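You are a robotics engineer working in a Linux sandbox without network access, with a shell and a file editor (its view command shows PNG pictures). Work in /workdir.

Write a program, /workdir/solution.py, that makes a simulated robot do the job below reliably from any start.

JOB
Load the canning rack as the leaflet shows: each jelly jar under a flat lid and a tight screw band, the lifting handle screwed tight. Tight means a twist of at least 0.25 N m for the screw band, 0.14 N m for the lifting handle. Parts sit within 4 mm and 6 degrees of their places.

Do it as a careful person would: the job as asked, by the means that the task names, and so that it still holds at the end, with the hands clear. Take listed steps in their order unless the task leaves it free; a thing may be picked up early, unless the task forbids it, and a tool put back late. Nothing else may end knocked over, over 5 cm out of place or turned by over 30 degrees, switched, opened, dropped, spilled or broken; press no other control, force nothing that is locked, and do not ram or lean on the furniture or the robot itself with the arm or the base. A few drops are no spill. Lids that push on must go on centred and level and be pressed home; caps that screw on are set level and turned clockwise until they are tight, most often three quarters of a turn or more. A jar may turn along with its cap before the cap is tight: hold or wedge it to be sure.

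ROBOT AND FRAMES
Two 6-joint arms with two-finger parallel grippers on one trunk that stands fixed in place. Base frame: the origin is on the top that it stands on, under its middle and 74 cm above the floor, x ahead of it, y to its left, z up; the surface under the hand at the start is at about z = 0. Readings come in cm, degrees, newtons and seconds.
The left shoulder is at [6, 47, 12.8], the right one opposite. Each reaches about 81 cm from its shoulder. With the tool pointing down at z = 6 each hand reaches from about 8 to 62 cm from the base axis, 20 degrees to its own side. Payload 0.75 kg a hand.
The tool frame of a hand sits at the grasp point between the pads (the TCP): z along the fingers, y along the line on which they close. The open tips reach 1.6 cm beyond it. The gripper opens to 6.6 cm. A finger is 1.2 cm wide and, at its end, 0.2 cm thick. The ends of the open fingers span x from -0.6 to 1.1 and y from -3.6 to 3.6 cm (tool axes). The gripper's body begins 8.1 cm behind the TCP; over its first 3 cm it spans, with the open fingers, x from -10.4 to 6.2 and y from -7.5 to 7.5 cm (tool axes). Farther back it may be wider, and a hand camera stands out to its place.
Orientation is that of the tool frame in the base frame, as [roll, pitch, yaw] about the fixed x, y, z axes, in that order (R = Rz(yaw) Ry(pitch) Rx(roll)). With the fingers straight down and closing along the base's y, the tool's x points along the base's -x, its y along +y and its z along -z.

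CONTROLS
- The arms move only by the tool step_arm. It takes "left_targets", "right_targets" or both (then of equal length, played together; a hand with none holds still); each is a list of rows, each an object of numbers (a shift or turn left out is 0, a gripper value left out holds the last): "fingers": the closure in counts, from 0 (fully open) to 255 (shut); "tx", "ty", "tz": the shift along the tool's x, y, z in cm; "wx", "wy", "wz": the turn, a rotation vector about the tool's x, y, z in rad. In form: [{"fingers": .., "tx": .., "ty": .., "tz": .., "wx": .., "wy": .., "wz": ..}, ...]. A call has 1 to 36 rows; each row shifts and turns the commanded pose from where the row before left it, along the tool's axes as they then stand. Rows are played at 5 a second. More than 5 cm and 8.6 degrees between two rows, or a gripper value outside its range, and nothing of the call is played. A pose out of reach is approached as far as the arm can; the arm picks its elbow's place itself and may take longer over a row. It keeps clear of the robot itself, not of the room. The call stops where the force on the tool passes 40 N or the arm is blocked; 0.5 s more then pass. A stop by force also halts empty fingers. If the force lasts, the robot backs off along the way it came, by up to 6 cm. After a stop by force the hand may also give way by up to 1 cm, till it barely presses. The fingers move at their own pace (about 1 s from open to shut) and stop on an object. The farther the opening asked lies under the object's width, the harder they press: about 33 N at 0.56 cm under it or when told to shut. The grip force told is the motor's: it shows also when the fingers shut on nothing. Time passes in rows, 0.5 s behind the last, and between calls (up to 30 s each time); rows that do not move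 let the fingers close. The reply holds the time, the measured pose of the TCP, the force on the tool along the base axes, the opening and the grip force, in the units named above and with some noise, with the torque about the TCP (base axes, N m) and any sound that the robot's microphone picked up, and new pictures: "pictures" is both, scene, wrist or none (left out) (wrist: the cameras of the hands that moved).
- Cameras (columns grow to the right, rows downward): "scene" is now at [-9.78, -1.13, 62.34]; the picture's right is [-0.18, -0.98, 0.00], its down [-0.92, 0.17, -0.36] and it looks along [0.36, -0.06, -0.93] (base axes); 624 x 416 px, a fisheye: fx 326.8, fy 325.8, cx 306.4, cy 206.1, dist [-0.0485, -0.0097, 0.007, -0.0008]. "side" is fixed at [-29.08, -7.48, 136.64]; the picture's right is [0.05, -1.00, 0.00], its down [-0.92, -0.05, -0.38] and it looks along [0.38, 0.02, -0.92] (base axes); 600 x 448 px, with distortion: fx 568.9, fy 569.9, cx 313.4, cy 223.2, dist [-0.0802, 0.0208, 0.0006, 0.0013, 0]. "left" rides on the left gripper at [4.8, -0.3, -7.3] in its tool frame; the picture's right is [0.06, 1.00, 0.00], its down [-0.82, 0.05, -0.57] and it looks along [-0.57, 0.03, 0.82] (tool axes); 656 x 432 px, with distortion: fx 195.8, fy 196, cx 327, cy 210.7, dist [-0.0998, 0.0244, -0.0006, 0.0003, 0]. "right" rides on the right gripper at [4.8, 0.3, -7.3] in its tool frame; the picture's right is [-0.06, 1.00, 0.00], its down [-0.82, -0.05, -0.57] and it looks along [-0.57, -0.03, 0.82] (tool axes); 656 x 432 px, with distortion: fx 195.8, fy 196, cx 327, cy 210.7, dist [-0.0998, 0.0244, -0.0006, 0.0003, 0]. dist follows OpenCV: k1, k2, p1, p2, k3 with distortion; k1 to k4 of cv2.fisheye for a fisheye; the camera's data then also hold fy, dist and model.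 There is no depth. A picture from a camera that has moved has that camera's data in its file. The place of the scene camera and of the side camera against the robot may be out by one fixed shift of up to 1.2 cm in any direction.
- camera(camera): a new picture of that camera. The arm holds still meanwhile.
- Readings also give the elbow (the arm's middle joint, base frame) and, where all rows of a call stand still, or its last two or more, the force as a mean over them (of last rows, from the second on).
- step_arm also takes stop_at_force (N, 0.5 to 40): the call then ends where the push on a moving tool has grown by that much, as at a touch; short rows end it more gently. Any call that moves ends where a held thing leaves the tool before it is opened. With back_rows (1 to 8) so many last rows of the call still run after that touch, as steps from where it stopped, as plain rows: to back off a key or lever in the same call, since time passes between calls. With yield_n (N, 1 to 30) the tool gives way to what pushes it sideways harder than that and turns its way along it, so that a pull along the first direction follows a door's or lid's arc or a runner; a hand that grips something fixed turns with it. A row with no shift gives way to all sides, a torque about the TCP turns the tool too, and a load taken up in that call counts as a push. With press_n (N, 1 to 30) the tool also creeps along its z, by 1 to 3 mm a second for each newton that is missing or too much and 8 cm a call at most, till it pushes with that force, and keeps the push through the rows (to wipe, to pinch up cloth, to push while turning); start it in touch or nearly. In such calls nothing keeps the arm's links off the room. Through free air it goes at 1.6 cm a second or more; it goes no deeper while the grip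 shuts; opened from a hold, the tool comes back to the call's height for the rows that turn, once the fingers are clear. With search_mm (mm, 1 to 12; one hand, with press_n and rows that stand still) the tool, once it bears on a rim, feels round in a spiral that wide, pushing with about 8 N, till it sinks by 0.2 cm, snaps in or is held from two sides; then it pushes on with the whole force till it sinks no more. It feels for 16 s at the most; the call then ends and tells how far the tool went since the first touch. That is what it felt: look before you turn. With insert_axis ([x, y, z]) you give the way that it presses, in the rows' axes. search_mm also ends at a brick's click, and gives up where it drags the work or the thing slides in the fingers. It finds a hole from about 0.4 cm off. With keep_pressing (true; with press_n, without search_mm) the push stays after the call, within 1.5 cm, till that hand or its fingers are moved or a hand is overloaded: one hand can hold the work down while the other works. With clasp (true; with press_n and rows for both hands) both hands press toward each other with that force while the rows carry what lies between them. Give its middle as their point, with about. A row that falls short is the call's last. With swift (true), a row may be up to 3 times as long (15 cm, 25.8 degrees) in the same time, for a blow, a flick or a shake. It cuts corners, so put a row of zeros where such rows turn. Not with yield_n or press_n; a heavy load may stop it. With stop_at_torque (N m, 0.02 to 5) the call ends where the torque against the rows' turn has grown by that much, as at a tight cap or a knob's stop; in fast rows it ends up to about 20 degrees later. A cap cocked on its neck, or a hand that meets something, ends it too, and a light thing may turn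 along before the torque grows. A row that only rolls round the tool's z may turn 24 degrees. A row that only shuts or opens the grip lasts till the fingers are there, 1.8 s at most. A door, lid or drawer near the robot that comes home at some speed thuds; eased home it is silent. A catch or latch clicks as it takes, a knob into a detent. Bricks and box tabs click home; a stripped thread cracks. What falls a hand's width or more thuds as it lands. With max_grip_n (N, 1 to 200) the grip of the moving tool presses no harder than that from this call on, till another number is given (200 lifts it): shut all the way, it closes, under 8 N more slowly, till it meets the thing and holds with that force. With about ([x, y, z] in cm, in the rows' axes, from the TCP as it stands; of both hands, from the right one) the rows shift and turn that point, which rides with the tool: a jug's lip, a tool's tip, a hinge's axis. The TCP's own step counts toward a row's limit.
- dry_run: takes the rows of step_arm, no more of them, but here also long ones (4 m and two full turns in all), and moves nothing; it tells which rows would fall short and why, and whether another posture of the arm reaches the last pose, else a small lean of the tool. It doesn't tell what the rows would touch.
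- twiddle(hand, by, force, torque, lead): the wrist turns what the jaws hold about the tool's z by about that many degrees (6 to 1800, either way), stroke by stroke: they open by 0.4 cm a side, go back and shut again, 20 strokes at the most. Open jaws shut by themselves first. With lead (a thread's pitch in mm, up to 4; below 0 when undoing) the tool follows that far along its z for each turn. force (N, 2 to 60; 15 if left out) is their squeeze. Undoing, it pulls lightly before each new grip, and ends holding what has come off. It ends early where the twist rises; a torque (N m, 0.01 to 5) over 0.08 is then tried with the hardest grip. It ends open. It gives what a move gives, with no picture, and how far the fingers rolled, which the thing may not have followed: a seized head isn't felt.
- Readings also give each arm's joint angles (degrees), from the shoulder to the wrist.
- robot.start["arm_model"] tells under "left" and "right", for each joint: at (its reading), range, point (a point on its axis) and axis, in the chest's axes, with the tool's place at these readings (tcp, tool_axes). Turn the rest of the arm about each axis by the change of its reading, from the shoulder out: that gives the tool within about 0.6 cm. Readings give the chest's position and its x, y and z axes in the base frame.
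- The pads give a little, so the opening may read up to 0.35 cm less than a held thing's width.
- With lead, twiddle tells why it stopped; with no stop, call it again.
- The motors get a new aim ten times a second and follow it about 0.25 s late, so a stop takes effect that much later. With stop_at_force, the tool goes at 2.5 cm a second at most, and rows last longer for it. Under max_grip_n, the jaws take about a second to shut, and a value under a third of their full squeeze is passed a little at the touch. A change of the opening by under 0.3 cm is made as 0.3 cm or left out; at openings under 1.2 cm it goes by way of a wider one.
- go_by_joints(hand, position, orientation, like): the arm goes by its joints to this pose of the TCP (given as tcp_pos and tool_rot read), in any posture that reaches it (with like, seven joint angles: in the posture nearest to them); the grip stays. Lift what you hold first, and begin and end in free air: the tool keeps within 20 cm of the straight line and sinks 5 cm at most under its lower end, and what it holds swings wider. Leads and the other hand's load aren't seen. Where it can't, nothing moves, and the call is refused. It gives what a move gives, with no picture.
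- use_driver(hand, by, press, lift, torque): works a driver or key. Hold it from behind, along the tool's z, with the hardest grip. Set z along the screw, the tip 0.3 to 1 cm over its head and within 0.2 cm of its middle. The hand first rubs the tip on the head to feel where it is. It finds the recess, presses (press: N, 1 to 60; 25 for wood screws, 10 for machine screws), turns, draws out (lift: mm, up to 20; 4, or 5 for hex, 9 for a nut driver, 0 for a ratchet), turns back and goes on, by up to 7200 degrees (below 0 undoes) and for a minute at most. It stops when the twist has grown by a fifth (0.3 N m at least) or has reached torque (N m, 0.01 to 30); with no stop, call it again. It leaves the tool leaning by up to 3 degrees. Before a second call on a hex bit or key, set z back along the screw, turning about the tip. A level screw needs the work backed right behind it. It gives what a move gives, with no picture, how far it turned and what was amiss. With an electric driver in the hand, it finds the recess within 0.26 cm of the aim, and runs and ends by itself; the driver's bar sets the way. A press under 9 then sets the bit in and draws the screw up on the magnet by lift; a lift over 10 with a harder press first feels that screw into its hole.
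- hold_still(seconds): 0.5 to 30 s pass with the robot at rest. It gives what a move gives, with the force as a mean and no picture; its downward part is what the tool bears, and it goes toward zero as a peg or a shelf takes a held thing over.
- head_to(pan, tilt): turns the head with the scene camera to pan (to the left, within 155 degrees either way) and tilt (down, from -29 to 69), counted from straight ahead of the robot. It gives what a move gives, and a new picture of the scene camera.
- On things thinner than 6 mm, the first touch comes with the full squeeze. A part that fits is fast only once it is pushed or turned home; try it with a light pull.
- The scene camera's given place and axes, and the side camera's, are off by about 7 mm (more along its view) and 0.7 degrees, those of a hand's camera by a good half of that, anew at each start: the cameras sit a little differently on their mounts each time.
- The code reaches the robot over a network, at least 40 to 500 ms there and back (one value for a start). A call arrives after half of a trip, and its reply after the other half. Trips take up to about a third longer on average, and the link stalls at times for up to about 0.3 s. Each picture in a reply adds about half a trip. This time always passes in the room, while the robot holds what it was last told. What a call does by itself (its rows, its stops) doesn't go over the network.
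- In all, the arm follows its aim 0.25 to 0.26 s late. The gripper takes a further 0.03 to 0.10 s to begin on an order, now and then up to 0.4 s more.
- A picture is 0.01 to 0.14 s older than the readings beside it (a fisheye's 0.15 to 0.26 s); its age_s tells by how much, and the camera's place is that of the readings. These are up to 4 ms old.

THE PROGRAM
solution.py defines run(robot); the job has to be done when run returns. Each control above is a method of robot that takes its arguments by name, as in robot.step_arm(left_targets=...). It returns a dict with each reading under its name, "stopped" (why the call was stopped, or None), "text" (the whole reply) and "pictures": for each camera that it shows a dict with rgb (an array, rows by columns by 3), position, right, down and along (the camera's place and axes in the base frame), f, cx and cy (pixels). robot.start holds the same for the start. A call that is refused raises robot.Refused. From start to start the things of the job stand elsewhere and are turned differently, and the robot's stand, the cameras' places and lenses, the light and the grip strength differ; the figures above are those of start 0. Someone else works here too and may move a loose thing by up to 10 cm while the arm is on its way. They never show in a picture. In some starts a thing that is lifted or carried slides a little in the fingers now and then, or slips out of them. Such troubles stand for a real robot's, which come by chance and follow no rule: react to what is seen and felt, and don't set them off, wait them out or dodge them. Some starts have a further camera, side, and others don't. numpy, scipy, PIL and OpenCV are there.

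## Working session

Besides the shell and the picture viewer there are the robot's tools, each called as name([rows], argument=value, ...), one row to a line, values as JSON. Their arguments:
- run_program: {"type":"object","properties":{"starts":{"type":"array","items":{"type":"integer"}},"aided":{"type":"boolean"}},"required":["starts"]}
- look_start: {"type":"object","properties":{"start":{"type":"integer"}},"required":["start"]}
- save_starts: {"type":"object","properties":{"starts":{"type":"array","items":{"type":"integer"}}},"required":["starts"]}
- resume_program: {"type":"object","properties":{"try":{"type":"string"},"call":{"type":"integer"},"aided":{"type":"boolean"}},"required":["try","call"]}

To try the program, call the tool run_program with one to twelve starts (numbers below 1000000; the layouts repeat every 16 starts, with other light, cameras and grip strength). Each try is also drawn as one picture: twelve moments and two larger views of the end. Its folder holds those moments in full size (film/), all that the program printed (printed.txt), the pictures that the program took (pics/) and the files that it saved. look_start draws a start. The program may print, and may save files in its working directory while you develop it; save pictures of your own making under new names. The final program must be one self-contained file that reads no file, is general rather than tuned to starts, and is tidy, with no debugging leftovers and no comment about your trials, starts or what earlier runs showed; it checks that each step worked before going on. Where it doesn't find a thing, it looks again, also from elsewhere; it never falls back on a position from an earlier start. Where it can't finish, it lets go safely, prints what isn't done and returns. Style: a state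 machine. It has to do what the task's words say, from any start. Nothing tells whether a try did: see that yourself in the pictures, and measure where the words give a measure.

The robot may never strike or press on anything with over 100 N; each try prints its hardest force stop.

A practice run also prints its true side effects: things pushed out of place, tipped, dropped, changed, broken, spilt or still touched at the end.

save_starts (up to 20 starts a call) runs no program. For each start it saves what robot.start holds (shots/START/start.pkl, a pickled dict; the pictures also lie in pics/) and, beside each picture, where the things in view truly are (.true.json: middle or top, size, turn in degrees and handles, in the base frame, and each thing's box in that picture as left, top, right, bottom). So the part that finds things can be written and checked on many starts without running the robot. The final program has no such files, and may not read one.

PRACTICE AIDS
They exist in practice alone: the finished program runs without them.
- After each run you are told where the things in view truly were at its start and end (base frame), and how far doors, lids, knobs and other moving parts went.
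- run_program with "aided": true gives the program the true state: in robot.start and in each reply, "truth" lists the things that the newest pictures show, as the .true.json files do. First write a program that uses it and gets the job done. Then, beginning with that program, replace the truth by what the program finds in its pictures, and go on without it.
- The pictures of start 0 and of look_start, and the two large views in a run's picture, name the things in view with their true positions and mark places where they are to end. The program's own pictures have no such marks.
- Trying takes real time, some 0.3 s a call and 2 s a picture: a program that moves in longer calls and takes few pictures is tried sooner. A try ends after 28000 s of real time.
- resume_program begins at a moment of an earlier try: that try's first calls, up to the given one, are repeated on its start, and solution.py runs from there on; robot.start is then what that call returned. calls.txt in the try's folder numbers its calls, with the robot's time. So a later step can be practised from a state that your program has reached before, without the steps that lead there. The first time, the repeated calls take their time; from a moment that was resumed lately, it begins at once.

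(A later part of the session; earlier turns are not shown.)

run_program(starts=[0], aided=true)

```text
start 0: the program ran to its end; ended at 3019 s after 2207 calls; force stops 0; side effects: none; picture: runs/016_start0/film.png
truly, at the start (base frame, cm): canning rack middle [28.8, 0.0, 1.7], turned -90.0 degrees; homemade jelly jar middle [23.5, 41.8, 3.3], turned 177.0 degrees; flat lid middle [31.1, -15.4, 1.7], turned -91.0 degrees; homemade jelly jar middle [18.1, 31.9, 3.3], turned 58.0 degrees; flat lid middle [30.9, -23.4, 1.7], turned -91.0 degrees; homemade jelly jar middle [23.1, 17.6, 3.3], turned -145.0 degrees; flat lid middle [30.7, -31.4, 1.7], turned -91.0 degrees; homemade jelly jar middle [35.4, 18.2, 3.3], turned 0.0 degrees; flat lid middle [30.5, -39.4, 1.7], turned -91.0 degrees; screw band middle [40.0, -19.7, 0.7], turned 70.0 degrees; screw band middle [0.4, -23.9, 0.7], turned -41.0 degrees; screw band middle [16.0, -16.5, 0.7], turned -64.0 degrees; screw band middle [20.3, -47.8, 0.7], turned 54.0 degrees; lifting handle middle [12.0, 5.2, 1.5], turned -96.0 degrees; lid board middle [30.8, -27.4, 0.7], turned -91.0 degrees; leaflet middle [59.4, 3.3, 13.3], turned -84.0 degrees
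truly, at the end (base frame, cm): canning rack middle [29.3, -0.1, 1.7], turned -91.0 degrees; homemade jelly jar middle [33.9, -4.7, 4.0], turned 11.0 degrees; flat lid middle [24.6, 4.5, 7.3], turned 152.0 degrees; homemade jelly jar middle [33.9, 4.4, 4.0], turned -61.0 degrees; flat lid middle [34.0, 4.3, 7.3], turned 90.0 degrees; homemade jelly jar middle [24.6, 4.6, 4.0], turned 89.0 degrees; flat lid middle [33.8, -4.7, 7.3], turned -126.0 degrees; homemade jelly jar middle [24.7, -4.6, 4.0], turned -27.0 degrees; flat lid middle [24.6, -4.5, 7.3], turned -44.0 degrees; screw band middle [33.9, -4.7, 7.0], turned -51.0 degrees; screw band middle [24.6, 4.6, 7.0], turned 72.0 degrees; screw band middle [24.7, -4.6, 7.0], turned 88.0 degrees; screw band middle [33.9, 4.4, 7.0], turned -31.0 degrees; lifting handle middle [29.3, -0.1, 7.9], turned -86.0 degrees; lid board middle [30.8, -27.4, 0.7], turned -91.0 degrees; leaflet middle [59.4, 3.3, 13.3], turned -84.0 degrees
11]
    2164 twist q6 109 [28.92  0.02 12.91] F [ 0.1 -9.  18.3] M [0.33 0.12 0.07]
    2165 twist q6 128 [28.95  0.09 12.9 ] F [-3.4  3.6 11.6] M [-0.34  0.07  0.09]
    2166 twist q6 148 [29.01  0.13 12.88] F [-0.3 -4.8 15.5] M [-0.02  0.13  0.08]
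    2167 twist q6 168 [29.1   0.2  12.91] F [-4.5  6.9  9.3] M [ 0.13 -0.31  0.07]
screw_handle: the left arm refused a move: row 1 steps farther than a row can; nothing moved
2169 t=2964 recover left handle 4
2169 t=2964 survey left handle 4
2172 t=2973 screw_handle left handle 4
    2174 rack True [29.28 -0.03] -0.5
    2174 truth lifting handle [29.3, 0.0, 8.0] yaw -110.0 tilt 0 expected [29.28 -0.03  8.1 ]
    2178 settle right [29.23 -0.08 16.78] from [-0.51 -0.23  0.  ] to [ 0.05 -0.    0.02] tilt 0.3 calls 3
    2185 creep True [29.23 -0.08 12.93] miss [-0.07  0.04 -0.64] F [ 8.  17.8  3.9]
    2186 grip right 2.89 33.1 moved [ 0.06 -0.08  0.01] M [ 0.31 -0.2   0.01]
    2187 twist q6 -148 [29.21 -0.1  12.28] F [ 0.6  0.1 -0.2] M [-0.05 -0.1   0.07]
    2188 twist q6 -128 [29.2  -0.09 12.27] F [ 1.   2.9 13.7] M [-0.55  0.06  0.05]
    2189 twist q6 -108 [29.2  -0.07 12.27] F [ 1.4  4.  13.9] M [-0.48  0.05  0.04]
    2190 twist q6 -88 [29.19 -0.06 12.26] F [2.1 5.9 9.9] M [0.11 0.05 0.07]
    2191 twist q6 -68 [29.2  -0.07 12.26] F [-1.2  1.1  8.4] M [0.14 0.1  0.04]
    2192 twist q6 -48 [29.22 -0.06 12.25] F [-5.9 -9.6  4. ] M [ 0.55 -0.17  0.06]
    2193 twist q6 -28 [29.23 -0.07 12.25] F [ 0.8  3.7 10.2] M [0.18 0.06 0.05]
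    2194 twist q6 -9 [29.25 -0.06 12.23] F [0.5 0.8 7.5] M [ 0.33 -0.15  0.05]
    2195 twist q6 11 [29.27 -0.08 12.22] F [ 6.2 16.7 14.5] M [-0.2  -0.06  0.06]
    2196 twist q6 31 [29.28 -0.1  12.21] F [ 9.2 19.9 18. ] M [-0.47  0.    0.04]
    2197 twist q6 51 [29.28 -0.11 12.21] F [ 4.6  9.3 13.3] M [-0.16 -0.16  0.07]
    2198 twist q6 71 [29.28 -0.13 12.21] F [2.5 2.9 9.6] M [ 0.04 -0.24  0.03]
    2199 twist q6 90 [29.27 -0.15 12.2 ] F [ 2.6  5.8 11.2] M [ 0.1  -0.22  0.04]
    2200 twist q6 110 [29.26 -0.15 12.2 ] F [-2.6 -6.7  4.9] M [ 0.45 -0.45  0.1 ]
    2201 twist q6 130 [29.25 -0.15 12.19] F [-3.5 -9.1 10.2] M [-0.18 -0.06  0.07]
    2202 twist q6 150 [29.24 -0.14 12.18] F [ 2.6  3.7 15.4] M [-0.43 -0.06  0.07]
    2203 twist q6 169 [29.23 -0.13 12.17] F [ 0.8  2.7 14. ] M [-0.49 -0.08  0.06]
screw_handle: the right arm refused a move: row 1 steps farther than a row can; nothing moved
2205 t=3019 give_up right handle 4
Not done.
END calls 2205 time 3018.7 troubles 3
```

```bash
cd /workdir; d=$(ls -d runs/* | tail -1); wc $d/printed.txt; head -150 $d/printed.txt | cut -c1-200
```

```text
  1353  18809 107229 runs/016_start0/printed.txt
0 t=0 survey None None None
3 t=7 calibrate None None None
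    5 rack True [28.8  0. ] 0.0
    7 rack True [28.8  0. ] 0.0
    9 rack True [28.8  0. ] 0.0
    11 rack True [28.8  0. ] 0.0
    14 rack True [28.8  0. ] 0.0
    16 rack True [28.8  0. ] 0.1
    18 rack True [28.8  0. ] 0.1
    20 rack True [28.8  0. ] 0.0
20 t=44 fetch left jar 1
    22 truth homemade jelly jar [23.1, 17.6, 3.3] yaw -145.0 tilt 0 expected [23.1 17.6  3.3]
    24 truth homemade jelly jar [23.1, 17.6, 3.3] yaw -145.0 tilt 0 expected [23.1 17.6  3.3]
    24 settle left [23.24 17.37  9.18] from [-0.02  0.05  0.  ] to [-0.02  0.05  0.  ] tilt 0.4 calls 0
    31 creep True [23.24 17.37  5.3 ] miss [ 0.05 -0.09  0.01] F [ 1.4 -1.   5.7]
    32 grip left 5.51 32.7 moved [-0.08  0.   -0.09] M [0.02 0.22 0.05]
33 t=59 put_in_rack left jar 1
    36 rack True [28.8  -0.04] 0.2
    36 held off [ 0.   -0.06  0.04] tilt 0 vs 0.4
    38 held off [ 0.02 -0.05  0.  ] tilt 0 vs 0.2
    39 settle left [24.14  4.88  8.57] from [-0.05 -0.05 -0.16] to [-0.05 -0.05 -0.16] tilt 0.1 calls 0
    46 creep True [24.14  4.88  5.92] miss [ 0.01 -0.05  0.01] F [ 1.7 -3.1  3.3]
    52 rack True [28.79 -0.05] 0.1
    52 truth homemade jelly jar [24.2, 4.6, 4.0] yaw 13.0 tilt 0 expected [24.18  4.55  4.  ]
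52 t=84 fetch left jar 2
    54 truth homemade jelly jar [35.4, 18.2, 3.3] yaw 0.0 tilt 0 expected [35.4 18.2  3.3]
    56 truth homemade jelly jar [35.4, 18.2, 3.3] yaw 0.0 tilt 0 expected [35.4 18.2  3.3]
    62 settle left [35.59 18.01  9.24] from [0.12 0.07 0.  ] to [-0.04  0.01  0.02] tilt 0.3 calls 6
    69 creep True [35.59 18.01  5.3 ] miss [-0.15  0.13 -0.09] F [-0.7  0.8  4.3]
    70 grip left 5.48 33.1 moved [-0.    0.04 -0.05] M [ 0.45 -0.04  0.04]
71 t=108 put_in_rack left jar 2
    74 rack True [28.82 -0.03] 0.1
    74 held off [0.04 0.01 0.03] tilt 1 vs 1.0
    76 held off [ 0.13 -0.03  0.06] tilt 1 vs 0.7
    85 settle left [24.23 -4.6   8.51] from [-0.06 -0.05 -0.01] to [-0.13  0.16 -0.03] tilt 0.7 calls 8
    92 creep True [24.23 -4.6   5.86] miss [0.02 0.08 0.04] F [-7.4 22.2 -1.9]
    98 rack True [28.84 -0.06] 0.5
    98 truth homemade jelly jar [24.3, -4.7, 4.0] yaw 139.0 tilt 0 expected [24.28 -4.7   4.  ]
98 t=142 fetch left jar 0
    100 truth homemade jelly jar [18.1, 31.9, 3.3] yaw 58.0 tilt 0 expected [18.1 31.9  3.3]
    102 truth homemade jelly jar [18.1, 31.9, 3.3] yaw 58.0 tilt 0 expected [18.1 31.9  3.3]
    103 settle left [18.27 31.69  9.25] from [ 0.15 -0.18  0.  ] to [ 0.04  0.02 -0.19] tilt 0.2 calls 1
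    110 creep True [18.27 31.69  5.3 ] miss [ 0.14 -0.08  0.01] F [ 0.2 -1.6  7.2]
    111 grip left 5.4 33.0 moved [-0.02  0.01 -0.05] M [ 0.06  0.41 -0.04]
112 t=161 put_in_rack left jar 0
    115 rack True [28.86 -0.07] 0.5
    115 held off [ 0.02  0.   -0.06] tilt 1 vs 0.7
    117 held off [ 0.04 -0.01 -0.01] tilt 1 vs 0.5
    118 settle left [33.68  4.87  8.61] from [-0.03 -0.05 -0.11] to [-0.03 -0.05 -0.11] tilt 0.4 calls 0
    125 creep True [33.68  4.87  5.96] miss [-0.06 -0.07  0.01] F [-3.6  6.1  1.6]
    131 rack True [28.86 -0.06] 0.5
    131 truth homemade jelly jar [33.4, 4.5, 4.0] yaw 156.0 tilt 0 expected [33.42  4.58  4.  ]
131 t=189 fetch left jar 3
    133 truth homemade jelly jar [23.5, 41.8, 3.3] yaw 177.0 tilt 0 expected [23.5 41.8  3.3]
    135 truth homemade jelly jar [23.5, 41.8, 3.3] yaw 177.0 tilt 0 expected [23.5 41.8  3.3]
    136 settle left [23.76 41.72  9.21] from [ 0.06 -0.07  0.  ] to [-0.04  0.02 -0.08] tilt 0.2 calls 1
    143 creep True [23.76 41.72  5.3 ] miss [ 0.05 -0.09 -0.01] F [1.5 1.2 6.9]
    144 grip left 5.51 33.0 moved [ 0.02  0.   -0.05] M [-0.12  0.5  -0.01]
145 t=207 relay left jar 3
    148 held off [0.22 0.1  0.03] tilt 2 vs 1.7
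    157 settle left [10.19 -8.55  6.04] from [-0.3   0.07 -0.19] to [ 0.   -0.03  0.12] tilt 0.2 calls 8
    160 creep True [10.19 -8.55  5.24] miss [ 0.05 -0.11  0.15] F [ 0.7 -7.5  2.8]
165 t=238 fetch right jar 3
167 t=242 fetch right jar 3
    169 truth homemade jelly jar [13.5, -3.9, 3.3] yaw 123.0 tilt 0 expected [13.5 -3.9  3.3]
    171 truth homemade jelly jar [13.5, -3.9, 3.3] yaw 123.0 tilt 0 expected [13.5 -3.9  3.3]
    172 settle right [13.41 -3.65  8.92] from [-0.02 -0.17  0.  ] to [-0.01 -0.05 -0.11] tilt 0.2 calls 1
    178 creep True [13.41 -3.65  5.3 ] miss [ 0.11 -0.02 -0.14] F [-0.6  0.9  5. ]
    179 grip right 5.51 32.6 moved [-0.02  0.02 -0.04] M [-0.28 -0.18 -0.03]
180 t=257 put_in_rack right jar 3
    183 rack True [28.83 -0.06] 0.5
    183 held off [ 0.04  0.03 -0.07] tilt 0 vs 0.4
    185 held off [ 0.08  0.02 -0.02] tilt 0 vs 0.3
    189 settle right [33.3  -4.78  8.47] from [-0.07 -0.04 -0.14] to [-0.   -0.03  0.02] tilt 0.7 calls 3
    196 creep True [33.3  -4.78  5.82] miss [0.05 0.08 0.15] F [1.3 3.  3.2]
    201 rack True [28.84 -0.05] 0.7
    201 truth homemade jelly jar [33.5, -4.5, 4.0] yaw -125.0 tilt 0 expected [33.5 -4.6  4. ]
201 t=284 fetch right lid 1
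    203 truth flat lid [31.1, -15.4, 1.7] yaw -91.0 tilt 0 expected [ 31.1  -15.4    1.71]
    205 truth flat lid [31.1, -15.4, 1.7] yaw -91.0 tilt 0 expected [ 31.1  -15.4    1.71]
    208 settle right [ 31.27 -15.19   4.87] from [ 0.15 -0.15  0.  ] to [-0.01  0.07 -0.08] tilt 0.1 calls 3
    211 creep True [ 31.27 -15.19   3.14] miss [ 0.02  0.05 -0.04] F [2.2 1.9 4.8]
    212 grip right 4.85 10.4 moved [ 0.01 -0.14 -0.15] M [-0.15  0.26  0.  ]
213 t=303 put_in_rack right lid 1
    216 rack True [28.81 -0.06] 0.7
    216 held off [0.02 0.01 0.04] tilt 1 vs 0.7
    216 truth homemade jelly jar [24.2, 4.5, 4.0] yaw 13.0 tilt 0 expected [24.18  4.54  4.  ]
    218 held off [-0.04 -0.03  0.06] tilt 1 vs 0.4
    225 settle right [24.04  4.36  9.36] from [0.07 0.11 0.28] to [0.02 0.01 0.11] tilt 0.3 calls 6
    228 creep True [24.04  4.36  8.56] miss [ 0.04 -0.    0.22] F [2.2 5.  6.1]
    233 rack True [28.81 -0.05] 0.7
    233 truth flat lid [24.2, 4.5, 7.3] yaw 77.0 tilt 0 expected [24.2   4.51  7.32]
233 t=329 fetch right lid 3
    235 truth flat lid [30.7, -31.4, 1.7] yaw -91.0 tilt 0 expected [ 30.7  -31.4    1.71]
    237 truth flat lid [30.7, -31.4, 1.7] yaw -91.0 tilt 0 expected [ 30.7  -31.4    1.71]
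    239 settle right [ 30.93 -31.26   5.01] from [ 0.13 -0.11  0.  ] to [-0.02 -0.01  0.05] tilt 0.1 calls 2
    243 creep True [ 30.93 -31.26   3.14] miss [ 0.05  0.07 -0.  ] F [0.  1.7 6.1]
    244 grip right 4.85 9.7 moved [-0.07  0.01 -0.17] M [ 0.24 -0.32 -0.01]
245 t=350 put_in_rack right lid 3
    248 rack True [28.82 -0.04] 0.6
    248 held off [ 0.01 -0.01  0.05] tilt 0 vs 0.5
    248 truth homemade jelly jar [33.5, -4.5, 4.0] yaw -125.0 tilt 0 expected [33.47 -4.5   4.  ]
    250 held off [-0.09 -0.02  0.03] tilt 1 vs 0.6
    252 settle right [33.29 -4.69  9.38] from [0.14 0.23 0.11] to [ 0.02  0.05 -0.16] tilt 0.3 calls 1
    254 creep True [33.29 -4.69  8.58] miss [-0.04  0.02 -0.01] F [ 4.5  5.6 10. ]
    260 rack True [28.83 -0.04] 0.6
    260 truth flat lid [33.5, -4.5, 7.3] yaw 98.0 tilt 0 expected [33.52 -4.49  7.32]
260 t=370 fetch right lid 2
    262 truth flat lid [30.5, -39.4, 1.7] yaw -91.0 tilt 0 expected [ 30.5  -39.4    1.71]
    264 truth flat lid [30.5, -39.4, 1.7] yaw -91.0 tilt 0 expected [ 30.5  -39.4    1.71]
    265 settle right [ 30.76 -39.32   4.82] from [-0.09  0.02  0.  ] to [-0.01  0.04  0.02] tilt 0.5 calls 1
    268 creep True [ 30.76 -39.32   3.14] miss [0.01 0.12 0.  ] F [ 0.6 -0.3  5.2]
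    269 grip right 4.88 10.3 moved [-0.03  0.08 -0.12] M [ 0.02  0.39 -0.05]
270 t=388 put_in_rack right lid 2
    273 rack True [28.84 -0.01] 0.6
    273 held off [-0.24 -0.01  0.02] tilt 1 vs 1.4
    273 truth homemade jelly jar [24.3, -4.7, 4.0] yaw 139.0 tilt 0 expected [24.31 -4.66  4.  ]
    275 held off [ 0.04  0.01 -0.04] tilt 1 vs 0.8
    277 settle right [24.26 -4.76  9.43] from [0.29 0.24 0.26] to [ 0.01  0.04 -0.2 ] tilt 0.3 calls 1
    279 creep True [24.26 -4.76  8.63] miss [0.05 0.1  0.09] F [0.6 3.4 6.3]
    285 rack True [28.85  0.01] 0.6
    285 truth flat lid [24.3, -4.6, 7.3] yaw 123.0 tilt 0 expected [24.3  -4.68  7.32]
285 t=410 fetch right lid 0
    287 truth flat lid [30.9, -23.4, 1.7] yaw -91.0 tilt 0 expected [ 30.9  -23.4    1.71]
    289 truth flat lid [30.9, -23.4, 1.7] yaw -91.0 tilt 0 expected [ 30.9  -23.4    1.71]
    289 settle right [ 31.1  -23.21   4.93] from [ 0.06 -0.03  0.  ] to [ 0.06 -0.03  0.  ] tilt 0.7 calls 0
    292 creep True [ 31.1  -23.21   3.14] miss [0.05 0.06 0.13] F [1.7 0.9 6.1]
    293 grip right 4.85 9.7 moved [-0.11  0.02 -0.17] M [-0.2   0.04  0.02]
294 t=426 relay right lid 0
    297 held off [-0.09  0.04  0.02] tilt 1 vs 0.6
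    303 settle right [10.17 -9.22  2.41] from [ 0.14  0.06 -0.11] to [ 0.05 -0.01 -0.18] tilt 0.4 calls 5
    305 creep True [10.17 -9.22  1.61] miss [ 0.11 -0.03  0.01] F [ 0.3 -3.1  8. ]
310 t=450 fetch left lid 0
    312 truth flat lid [10.2, -9.1, 0.2] yaw 174.0 tilt 0 expected [10.2  -9.1   0.21]
    314 truth flat lid [10.2, -9.1, 0.2] yaw 174.0 tilt 0 expected [10.2  -9.1   0.21]
    318 settle left [10.22 -9.37  2.75] from [-0.27 -0.09  0.  ] to [0.01 0.06 0.01] tilt 0.4 calls 4
    320 creep True [10.22 -9.37  1.64] miss [ 0.14 -0.1   0.13] F [-0.4 -2.2  4. ]
    321 grip left 4.85 9.2 moved [-0.34 -0.01 -0.25] M [ 0.44  0.36 -0.05]
322 t=470 put_in_rack left lid 0
    325 rack True [28.84 -0.03] 0.6
    325 held off [ 0.02 -0.06 -0.12] tilt 1 vs 1.1
    325 truth homemade jelly jar [33.4, 4.5, 4.0] yaw 156.0 tilt 0 expected [33.37  4.54  4.  ]
    327 held off [-0.02 -0.02 -0.09] tilt 0 vs 0.3
    328 settle left [33.65  4.77  9.43] from [ 0.02 -0.02  0.  ] to [ 0.02 -0.02  0.  ] tilt 0.2 calls 0
    331 creep True [33.65  4.77  8.63] miss [-0.06  0.04  0.18] F [ 2.1 -3.5  5.7]
    336 rack True [28.84 -0.02] 0.6
    336 truth flat lid [33.3, 4.6, 7.3] yaw -52.0 tilt 0 expected [33.41  4.51  7.32]
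337 t=496 fetch right band 3
    339 truth screw band [40.0, -19.7, 0.7] yaw 70.0 tilt 0 expected [ 40.   -19.7    0.72]
    341 truth screw band [40.0, -19.7, 0.7] yaw 70.0 tilt 0 expected [ 40.   -19.7    0.72]
```

```bash
cd /workdir; d=runs/016_start0; ls -l --time-style=full-iso $d | head -8; ls -l --time-style=full-iso $d/pics | awk '{print $7,$9}' | sed -n '2,400p' | awk 'NR%30==1'; grep -E "^[0-9]+ t=|^[a-z_]+:" $d/printed.txt | tail -n +24; head -5 $d/calls.txt | cut -c1-200; ls $d/pics | wc -l
```

```text
total 10892
-rw-r--r-- 1 agent agent   48866 1970-01-01 00:00:00.000000000 +0000 calls.txt
drwxr-xr-x 2 agent agent    4096 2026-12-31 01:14:33.879972345 +0000 film
-rw-r--r-- 1 agent agent 1543768 1970-01-01 00:00:00.000000000 +0000 film.png
-rw-r--r-- 1 agent agent 7779498 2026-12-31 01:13:26.778927753 +0000 log.pkl
drwxr-xr-x 2 agent agent   12288 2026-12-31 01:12:09.344144888 +0000 pics
-rw-r--r-- 1 agent agent  107229 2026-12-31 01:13:26.939500083 +0000 printed.txt
-rw-r--r-- 1 agent agent   73410 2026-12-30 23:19:32.611754591 +0000 solution.py
00:00:00.000000000 000_left.json
00:00:00.000000000 046_left.json
00:00:00.000000000 158_left.json
00:00:00.000000000 2218_left.json
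00:00:00.000000000 301_right.json
00:00:00.000000000 398_right.json
00:00:00.000000000 534_right.json
337 t=496 fetch right band 3
350 t=514 put_in_rack right band 3
360 t=530 screw_band right band 3
375 t=558 screw_band right band 3
397 t=594 fetch right band 2
410 t=613 put_in_rack right band 2
423 t=631 screw_band right band 2
438 t=658 fetch right band 1
449 t=675 put_in_rack right band 1
465 t=697 screw_band right band 1
480 t=724 fetch right band 0
494 t=746 relay right band 0
513 t=774 fetch left band 0
530 t=798 put_in_rack left band 0
541 t=817 screw_band left band 0
553 t=841 tighten_band left band 0
tighten_band: the band does not get tight
1056 t=1475 recover left band 0
1056 t=1475 survey left band 0
1057 t=1476 tighten_band left band 0
1106 t=1561 tighten_band left band 1
1563 t=2148 tighten_band left band 2
2037 t=2754 tighten_band right band 3
2086 t=2843 stand_handle right band None
2123 t=2905 fetch left handle 4
2137 t=2921 put_in_rack left handle 4
2150 t=2940 screw_handle left handle 4
screw_handle: the left arm refused a move: row 1 steps farther than a row can; nothing moved
2169 t=2964 recover left handle 4
2169 t=2964 survey left handle 4
2172 t=2973 screw_handle left handle 4
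screw_handle: the right arm refused a move: row 1 steps farther than a row can; nothing moved
2205 t=3019 give_up right handle 4
1 1.6 s step_arm
2 5.5 s step_arm
3 6.8 s head_to
4 10.7 s step_arm
5 11.6 s step_arm
198
```

```bash
cd /workdir; d=runs/016_start0; sed -n 150,215p $d/printed.txt | cut -c1-160; grep -n "tighten_band" $d/printed.txt
```

```text
    341 truth screw band [40.0, -19.7, 0.7] yaw 70.0 tilt 0 expected [ 40.   -19.7    0.72]
    344 settle right [ 40.09 -19.66   4.04] from [-0.05 -0.09  0.  ] to [ 0.01  0.01 -0.16] tilt 0.1 calls 3
    348 creep True [ 40.09 -19.66   1.98] miss [0.03 0.02 0.05] F [2.1 1.9 5.4]
    349 grip right 5.55 33.5 moved [ 0.03 -0.08 -0.08] M [ 0.11  0.31 -0.04]
350 t=514 put_in_rack right band 3
    353 rack True [28.84 -0.01] 0.6
    353 held off [-0.13  0.03  0.01] tilt 1 vs 0.6
    353 truth flat lid [33.5, -4.5, 7.3] yaw 98.0 tilt 0 expected [33.51 -4.48  7.31]
    355 held off [-0.03 -0.03  0.01] tilt 1 vs 0.5
    357 settle right [33.4  -4.59  9.87] from [-0.05 -0.06 -0.05] to [ 0.02  0.04 -0.22] tilt 0.4 calls 1
    360 creep True [33.4  -4.59  8.82] miss [0.12 0.12 0.01] F [0.  1.9 7.7]
360 t=530 screw_band right band 3
    361 twist q6 -123 [33.52 -4.49  8.75] F [0.2 2.  9.1] M [-0.28 -0.07  0.09]
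    362 twist q6 -78 [33.51 -4.48  8.68] F [-5.7 -8.3  5. ] M [-0.14  0.13  0.04]
    363 twist q6 -34 [33.51 -4.44  8.61] F [ 2.6  3.  12. ] M [-0.35  0.23  0.09]
    364 twist q6 11 [33.55 -4.47  8.56] F [1.2 1.7 9. ] M [-0.26  0.19  0.07]
    365 twist q6 55 [33.58 -4.51  8.51] F [1.6 2.5 9.2] M [-0.57  0.28  0.04]
    366 twist q6 100 [33.56 -4.51  8.44] F [-2.  -4.8  6. ] M [-0.5   0.25  0.03]
    367 twist q6 145 [33.53 -4.47  8.4 ] F [-5.1 -9.3  3.6] M [-0.07  0.15  0.08]
    368 twist q6 169 [33.57 -4.47  8.35] F [ 4.5  6.8 13.8] M [-0.45  0.38  0.07]
    375 rack True [28.85 -0.  ] 0.7
    375 truth screw band [33.6, -4.5, 7.2] yaw -69.0 tilt 0 expected [33.52 -4.48  7.6 ]
375 t=558 screw_band right band 3
    377 rack True [28.87 -0.  ] 0.8
    377 truth screw band [33.6, -4.5, 7.2] yaw -69.0 tilt 0 expected [33.63 -4.49  7.18]
    379 settle right [33.53 -4.57 10.03] from [-0.09 -0.14  0.  ] to [ 0.03 -0.03  0.01] tilt 0.4 calls 1
    382 creep True [33.53 -4.57  8.43] miss [ 0.09  0.1  -0.1 ] F [1.7 3.2 4.9]
    383 grip right 5.55 32.7 moved [ 0.    0.01 -0.07] M [-0.1  -0.11  0.  ]
    384 twist q6 -123 [33.61 -4.45  8.27] F [-4.9 -8.4  2.1] M [ 0.05 -0.04  0.06]
    385 twist q6 -78 [33.61 -4.49  8.21] F [ -8.7 -10.8   1.2] M [ 0.1  -0.11  0.06]
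    386 twist q6 -34 [33.69 -4.31  8.2 ] F [ -7.4 -11.9   1.1] M [-0.09  0.08  0.09]
    387 twist q6 11 [33.61 -4.41  8.19] F [ -7.6 -11.7  -1.4] M [ 0.35 -0.18  0.03]
    388 twist q6 55 [33.71 -4.44  8.2 ] F [-6.3 -9.2 -0.2] M [-0.08 -0.12  0.09]
    389 twist q6 100 [33.69 -4.3   8.1 ] F [3.  3.7 9.3] M [-0.38  0.32  0.09]
    390 twist q6 144 [33.67 -4.5   8.04] F [ 5.2 10.2 10.1] M [-0.03 -0.28  0.12]
    391 twist q6 169 [33.65 -4.51  8.04] F [ 6.5 11.2  9. ] M [-0.09  0.03  0.12]
    397 rack True [28.95  0.13] 1.3
    397 truth screw band [33.6, -4.5, 7.0] yaw -46.0 tilt 0 expected [33.72 -4.32  7.18]
397 t=594 fetch right band 2
    399 truth screw band [16.0, -16.5, 0.7] yaw -64.0 tilt 0 expected [ 16.   -16.5    0.72]
    401 truth screw band [16.0, -16.5, 0.7] yaw -64.0 tilt 0 expected [ 16.   -16.5    0.72]
    404 settle right [ 16.03 -16.4    4.1 ] from [0.14 0.15 0.  ] to [-0.03 -0.04 -0.01] tilt 0.5 calls 3
    408 creep True [ 16.03 -16.4    1.98] miss [ 0.01 -0.   -0.07] F [1.5 3.1 5.8]
    409 grip right 5.55 32.8 moved [ 0.    0.04 -0.03] M [-0.51 -0.04  0.  ]
410 t=613 put_in_rack right band 2
    413 rack True [28.93  0.16] 1.4
    413 held off [ 0.03 -0.   -0.06] tilt 0 vs 0.2
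    413 truth flat lid [24.5, -4.5, 7.3] yaw 123.0 tilt 0 expected [24.45 -4.51  7.31]
    415 held off [ 0.03  0.03 -0.04] tilt 1 vs 0.7
    420 settle right [24.41 -4.61  9.8 ] from [0.2  0.13 0.11] to [ 0.02 -0.   -0.17] tilt 0.5 calls 4
    423 creep True [24.41 -4.61  8.75] miss [ 0.13 -0.08  0.15] F [ 1.2  5.3 10.5]
423 t=631 screw_band right band 2
    424 twist q6 -122 [24.48 -4.72  8.82] F [-5.3 -9.9  0.8] M [ 0.39 -0.24  0.12]
    425 twist q6 -78 [24.55 -4.59  8.8 ] F [-3.  -6.4  5.4] M [-0.16  0.1   0.05]
    426 twist q6 -33 [24.51 -4.67  8.76] F [-3.  -5.1  3.2] M [0.2  0.09 0.04]
    427 twist q6 12 [24.56 -4.57  8.69] F [-0.2  1.6  8.4] M [-0.19  0.4   0.05]
    428 twist q6 57 [24.63 -4.5   8.65] F [0.2 1.5 9.2] M [-0.33  0.27  0.07]
    429 twist q6 101 [24.6  -4.7   8.65] F [-3.6 -7.8  3. ] M [ 0.42 -0.07  0.02]
    430 twist q6 146 [24.58 -4.67  8.62] F [0.4 2.5 8.6] M [-0.32  0.03  0.06]
    431 twist q6 169 [24.52 -4.55  8.61] F [0.6 0.7 9.4] M [-0.42  0.02  0.11]
    438 rack True [28.94  0.14] 1.4
    438 truth screw band [24.5, -4.5, 7.5] yaw 117.0 tilt 0 expected [24.51 -4.51  7.6 ]
438 t=658 fetch right band 1
    440 truth screw band [0.4, -23.9, 0.7] yaw -41.0 tilt 0 expected [  0.4  -23.9    0.72]
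    442 truth screw band [0.4, -23.9, 0.7] yaw -41.0 tilt 0 expected [  0.4  -23.9    0.72]
    444 settle right [  0.38 -23.8    3.83] from [0.07 0.24 0.  ] to [ 0.03  0.04 -0.06] tilt 0.2 calls 2
268:553 t=841 tighten_band left band 0
602:tighten_band: the band does not get tight
605:1057 t=1476 tighten_band left band 0
616:1106 t=1561 tighten_band left band 1
945:1563 t=2148 tighten_band left band 2
1269:2037 t=2754 tighten_band right band 3
```

```bash
cd /workdir; ls; wc -l src/*.py dev/*.py; cat build.sh
```

```text
__pycache__
build.sh
core.py
dev
mont.py
old
pics
runs
shots
solution.py
src
start0
tools_overview.py
   225 src/a_geometry.py
   255 src/b_calib.py
   196 src/d_arm.py
   210 src/e_room.py
   473 src/f_job.py
    12 dev/an1.py
    20 dev/an2.py
    18 dev/an3.py
    17 dev/an4.py
    48 dev/an5.py
    21 dev/an6.py
    52 dev/an7.py
    43 dev/an8.py
    26 dev/an9.py
    26 dev/armx.py
    19 dev/carve.py
    11 dev/cfg.py
    33 dev/cheat.py
    42 dev/common.py
    83 dev/harness.py
    32 dev/kin.py
    26 dev/layouts.py
    29 dev/log.py
    38 dev/plantest.py
    14 dev/plantest2.py
    18 dev/t.py
    57 dev/twohand.py
    25 dev/views.py
    79 dev/vis0.py
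    58 dev/x0.py
    53 dev/x1.py
    35 dev/x2.py
    44 dev/x3.py
    16 dev/x4.py
  2354 total
#!/bin/bash
# ./build.sh            -> final solution.py ;  ./build.sh dev/x.py ... -> with dev harness appended
cd /workdir
cat src/*.py > core.py
if [ $# -gt 0 ]; then cat core.py dev/log.py "$@" > solution.py; else cp core.py solution.py; fi
python3 -m py_compile solution.py && wc -l solution.py
```

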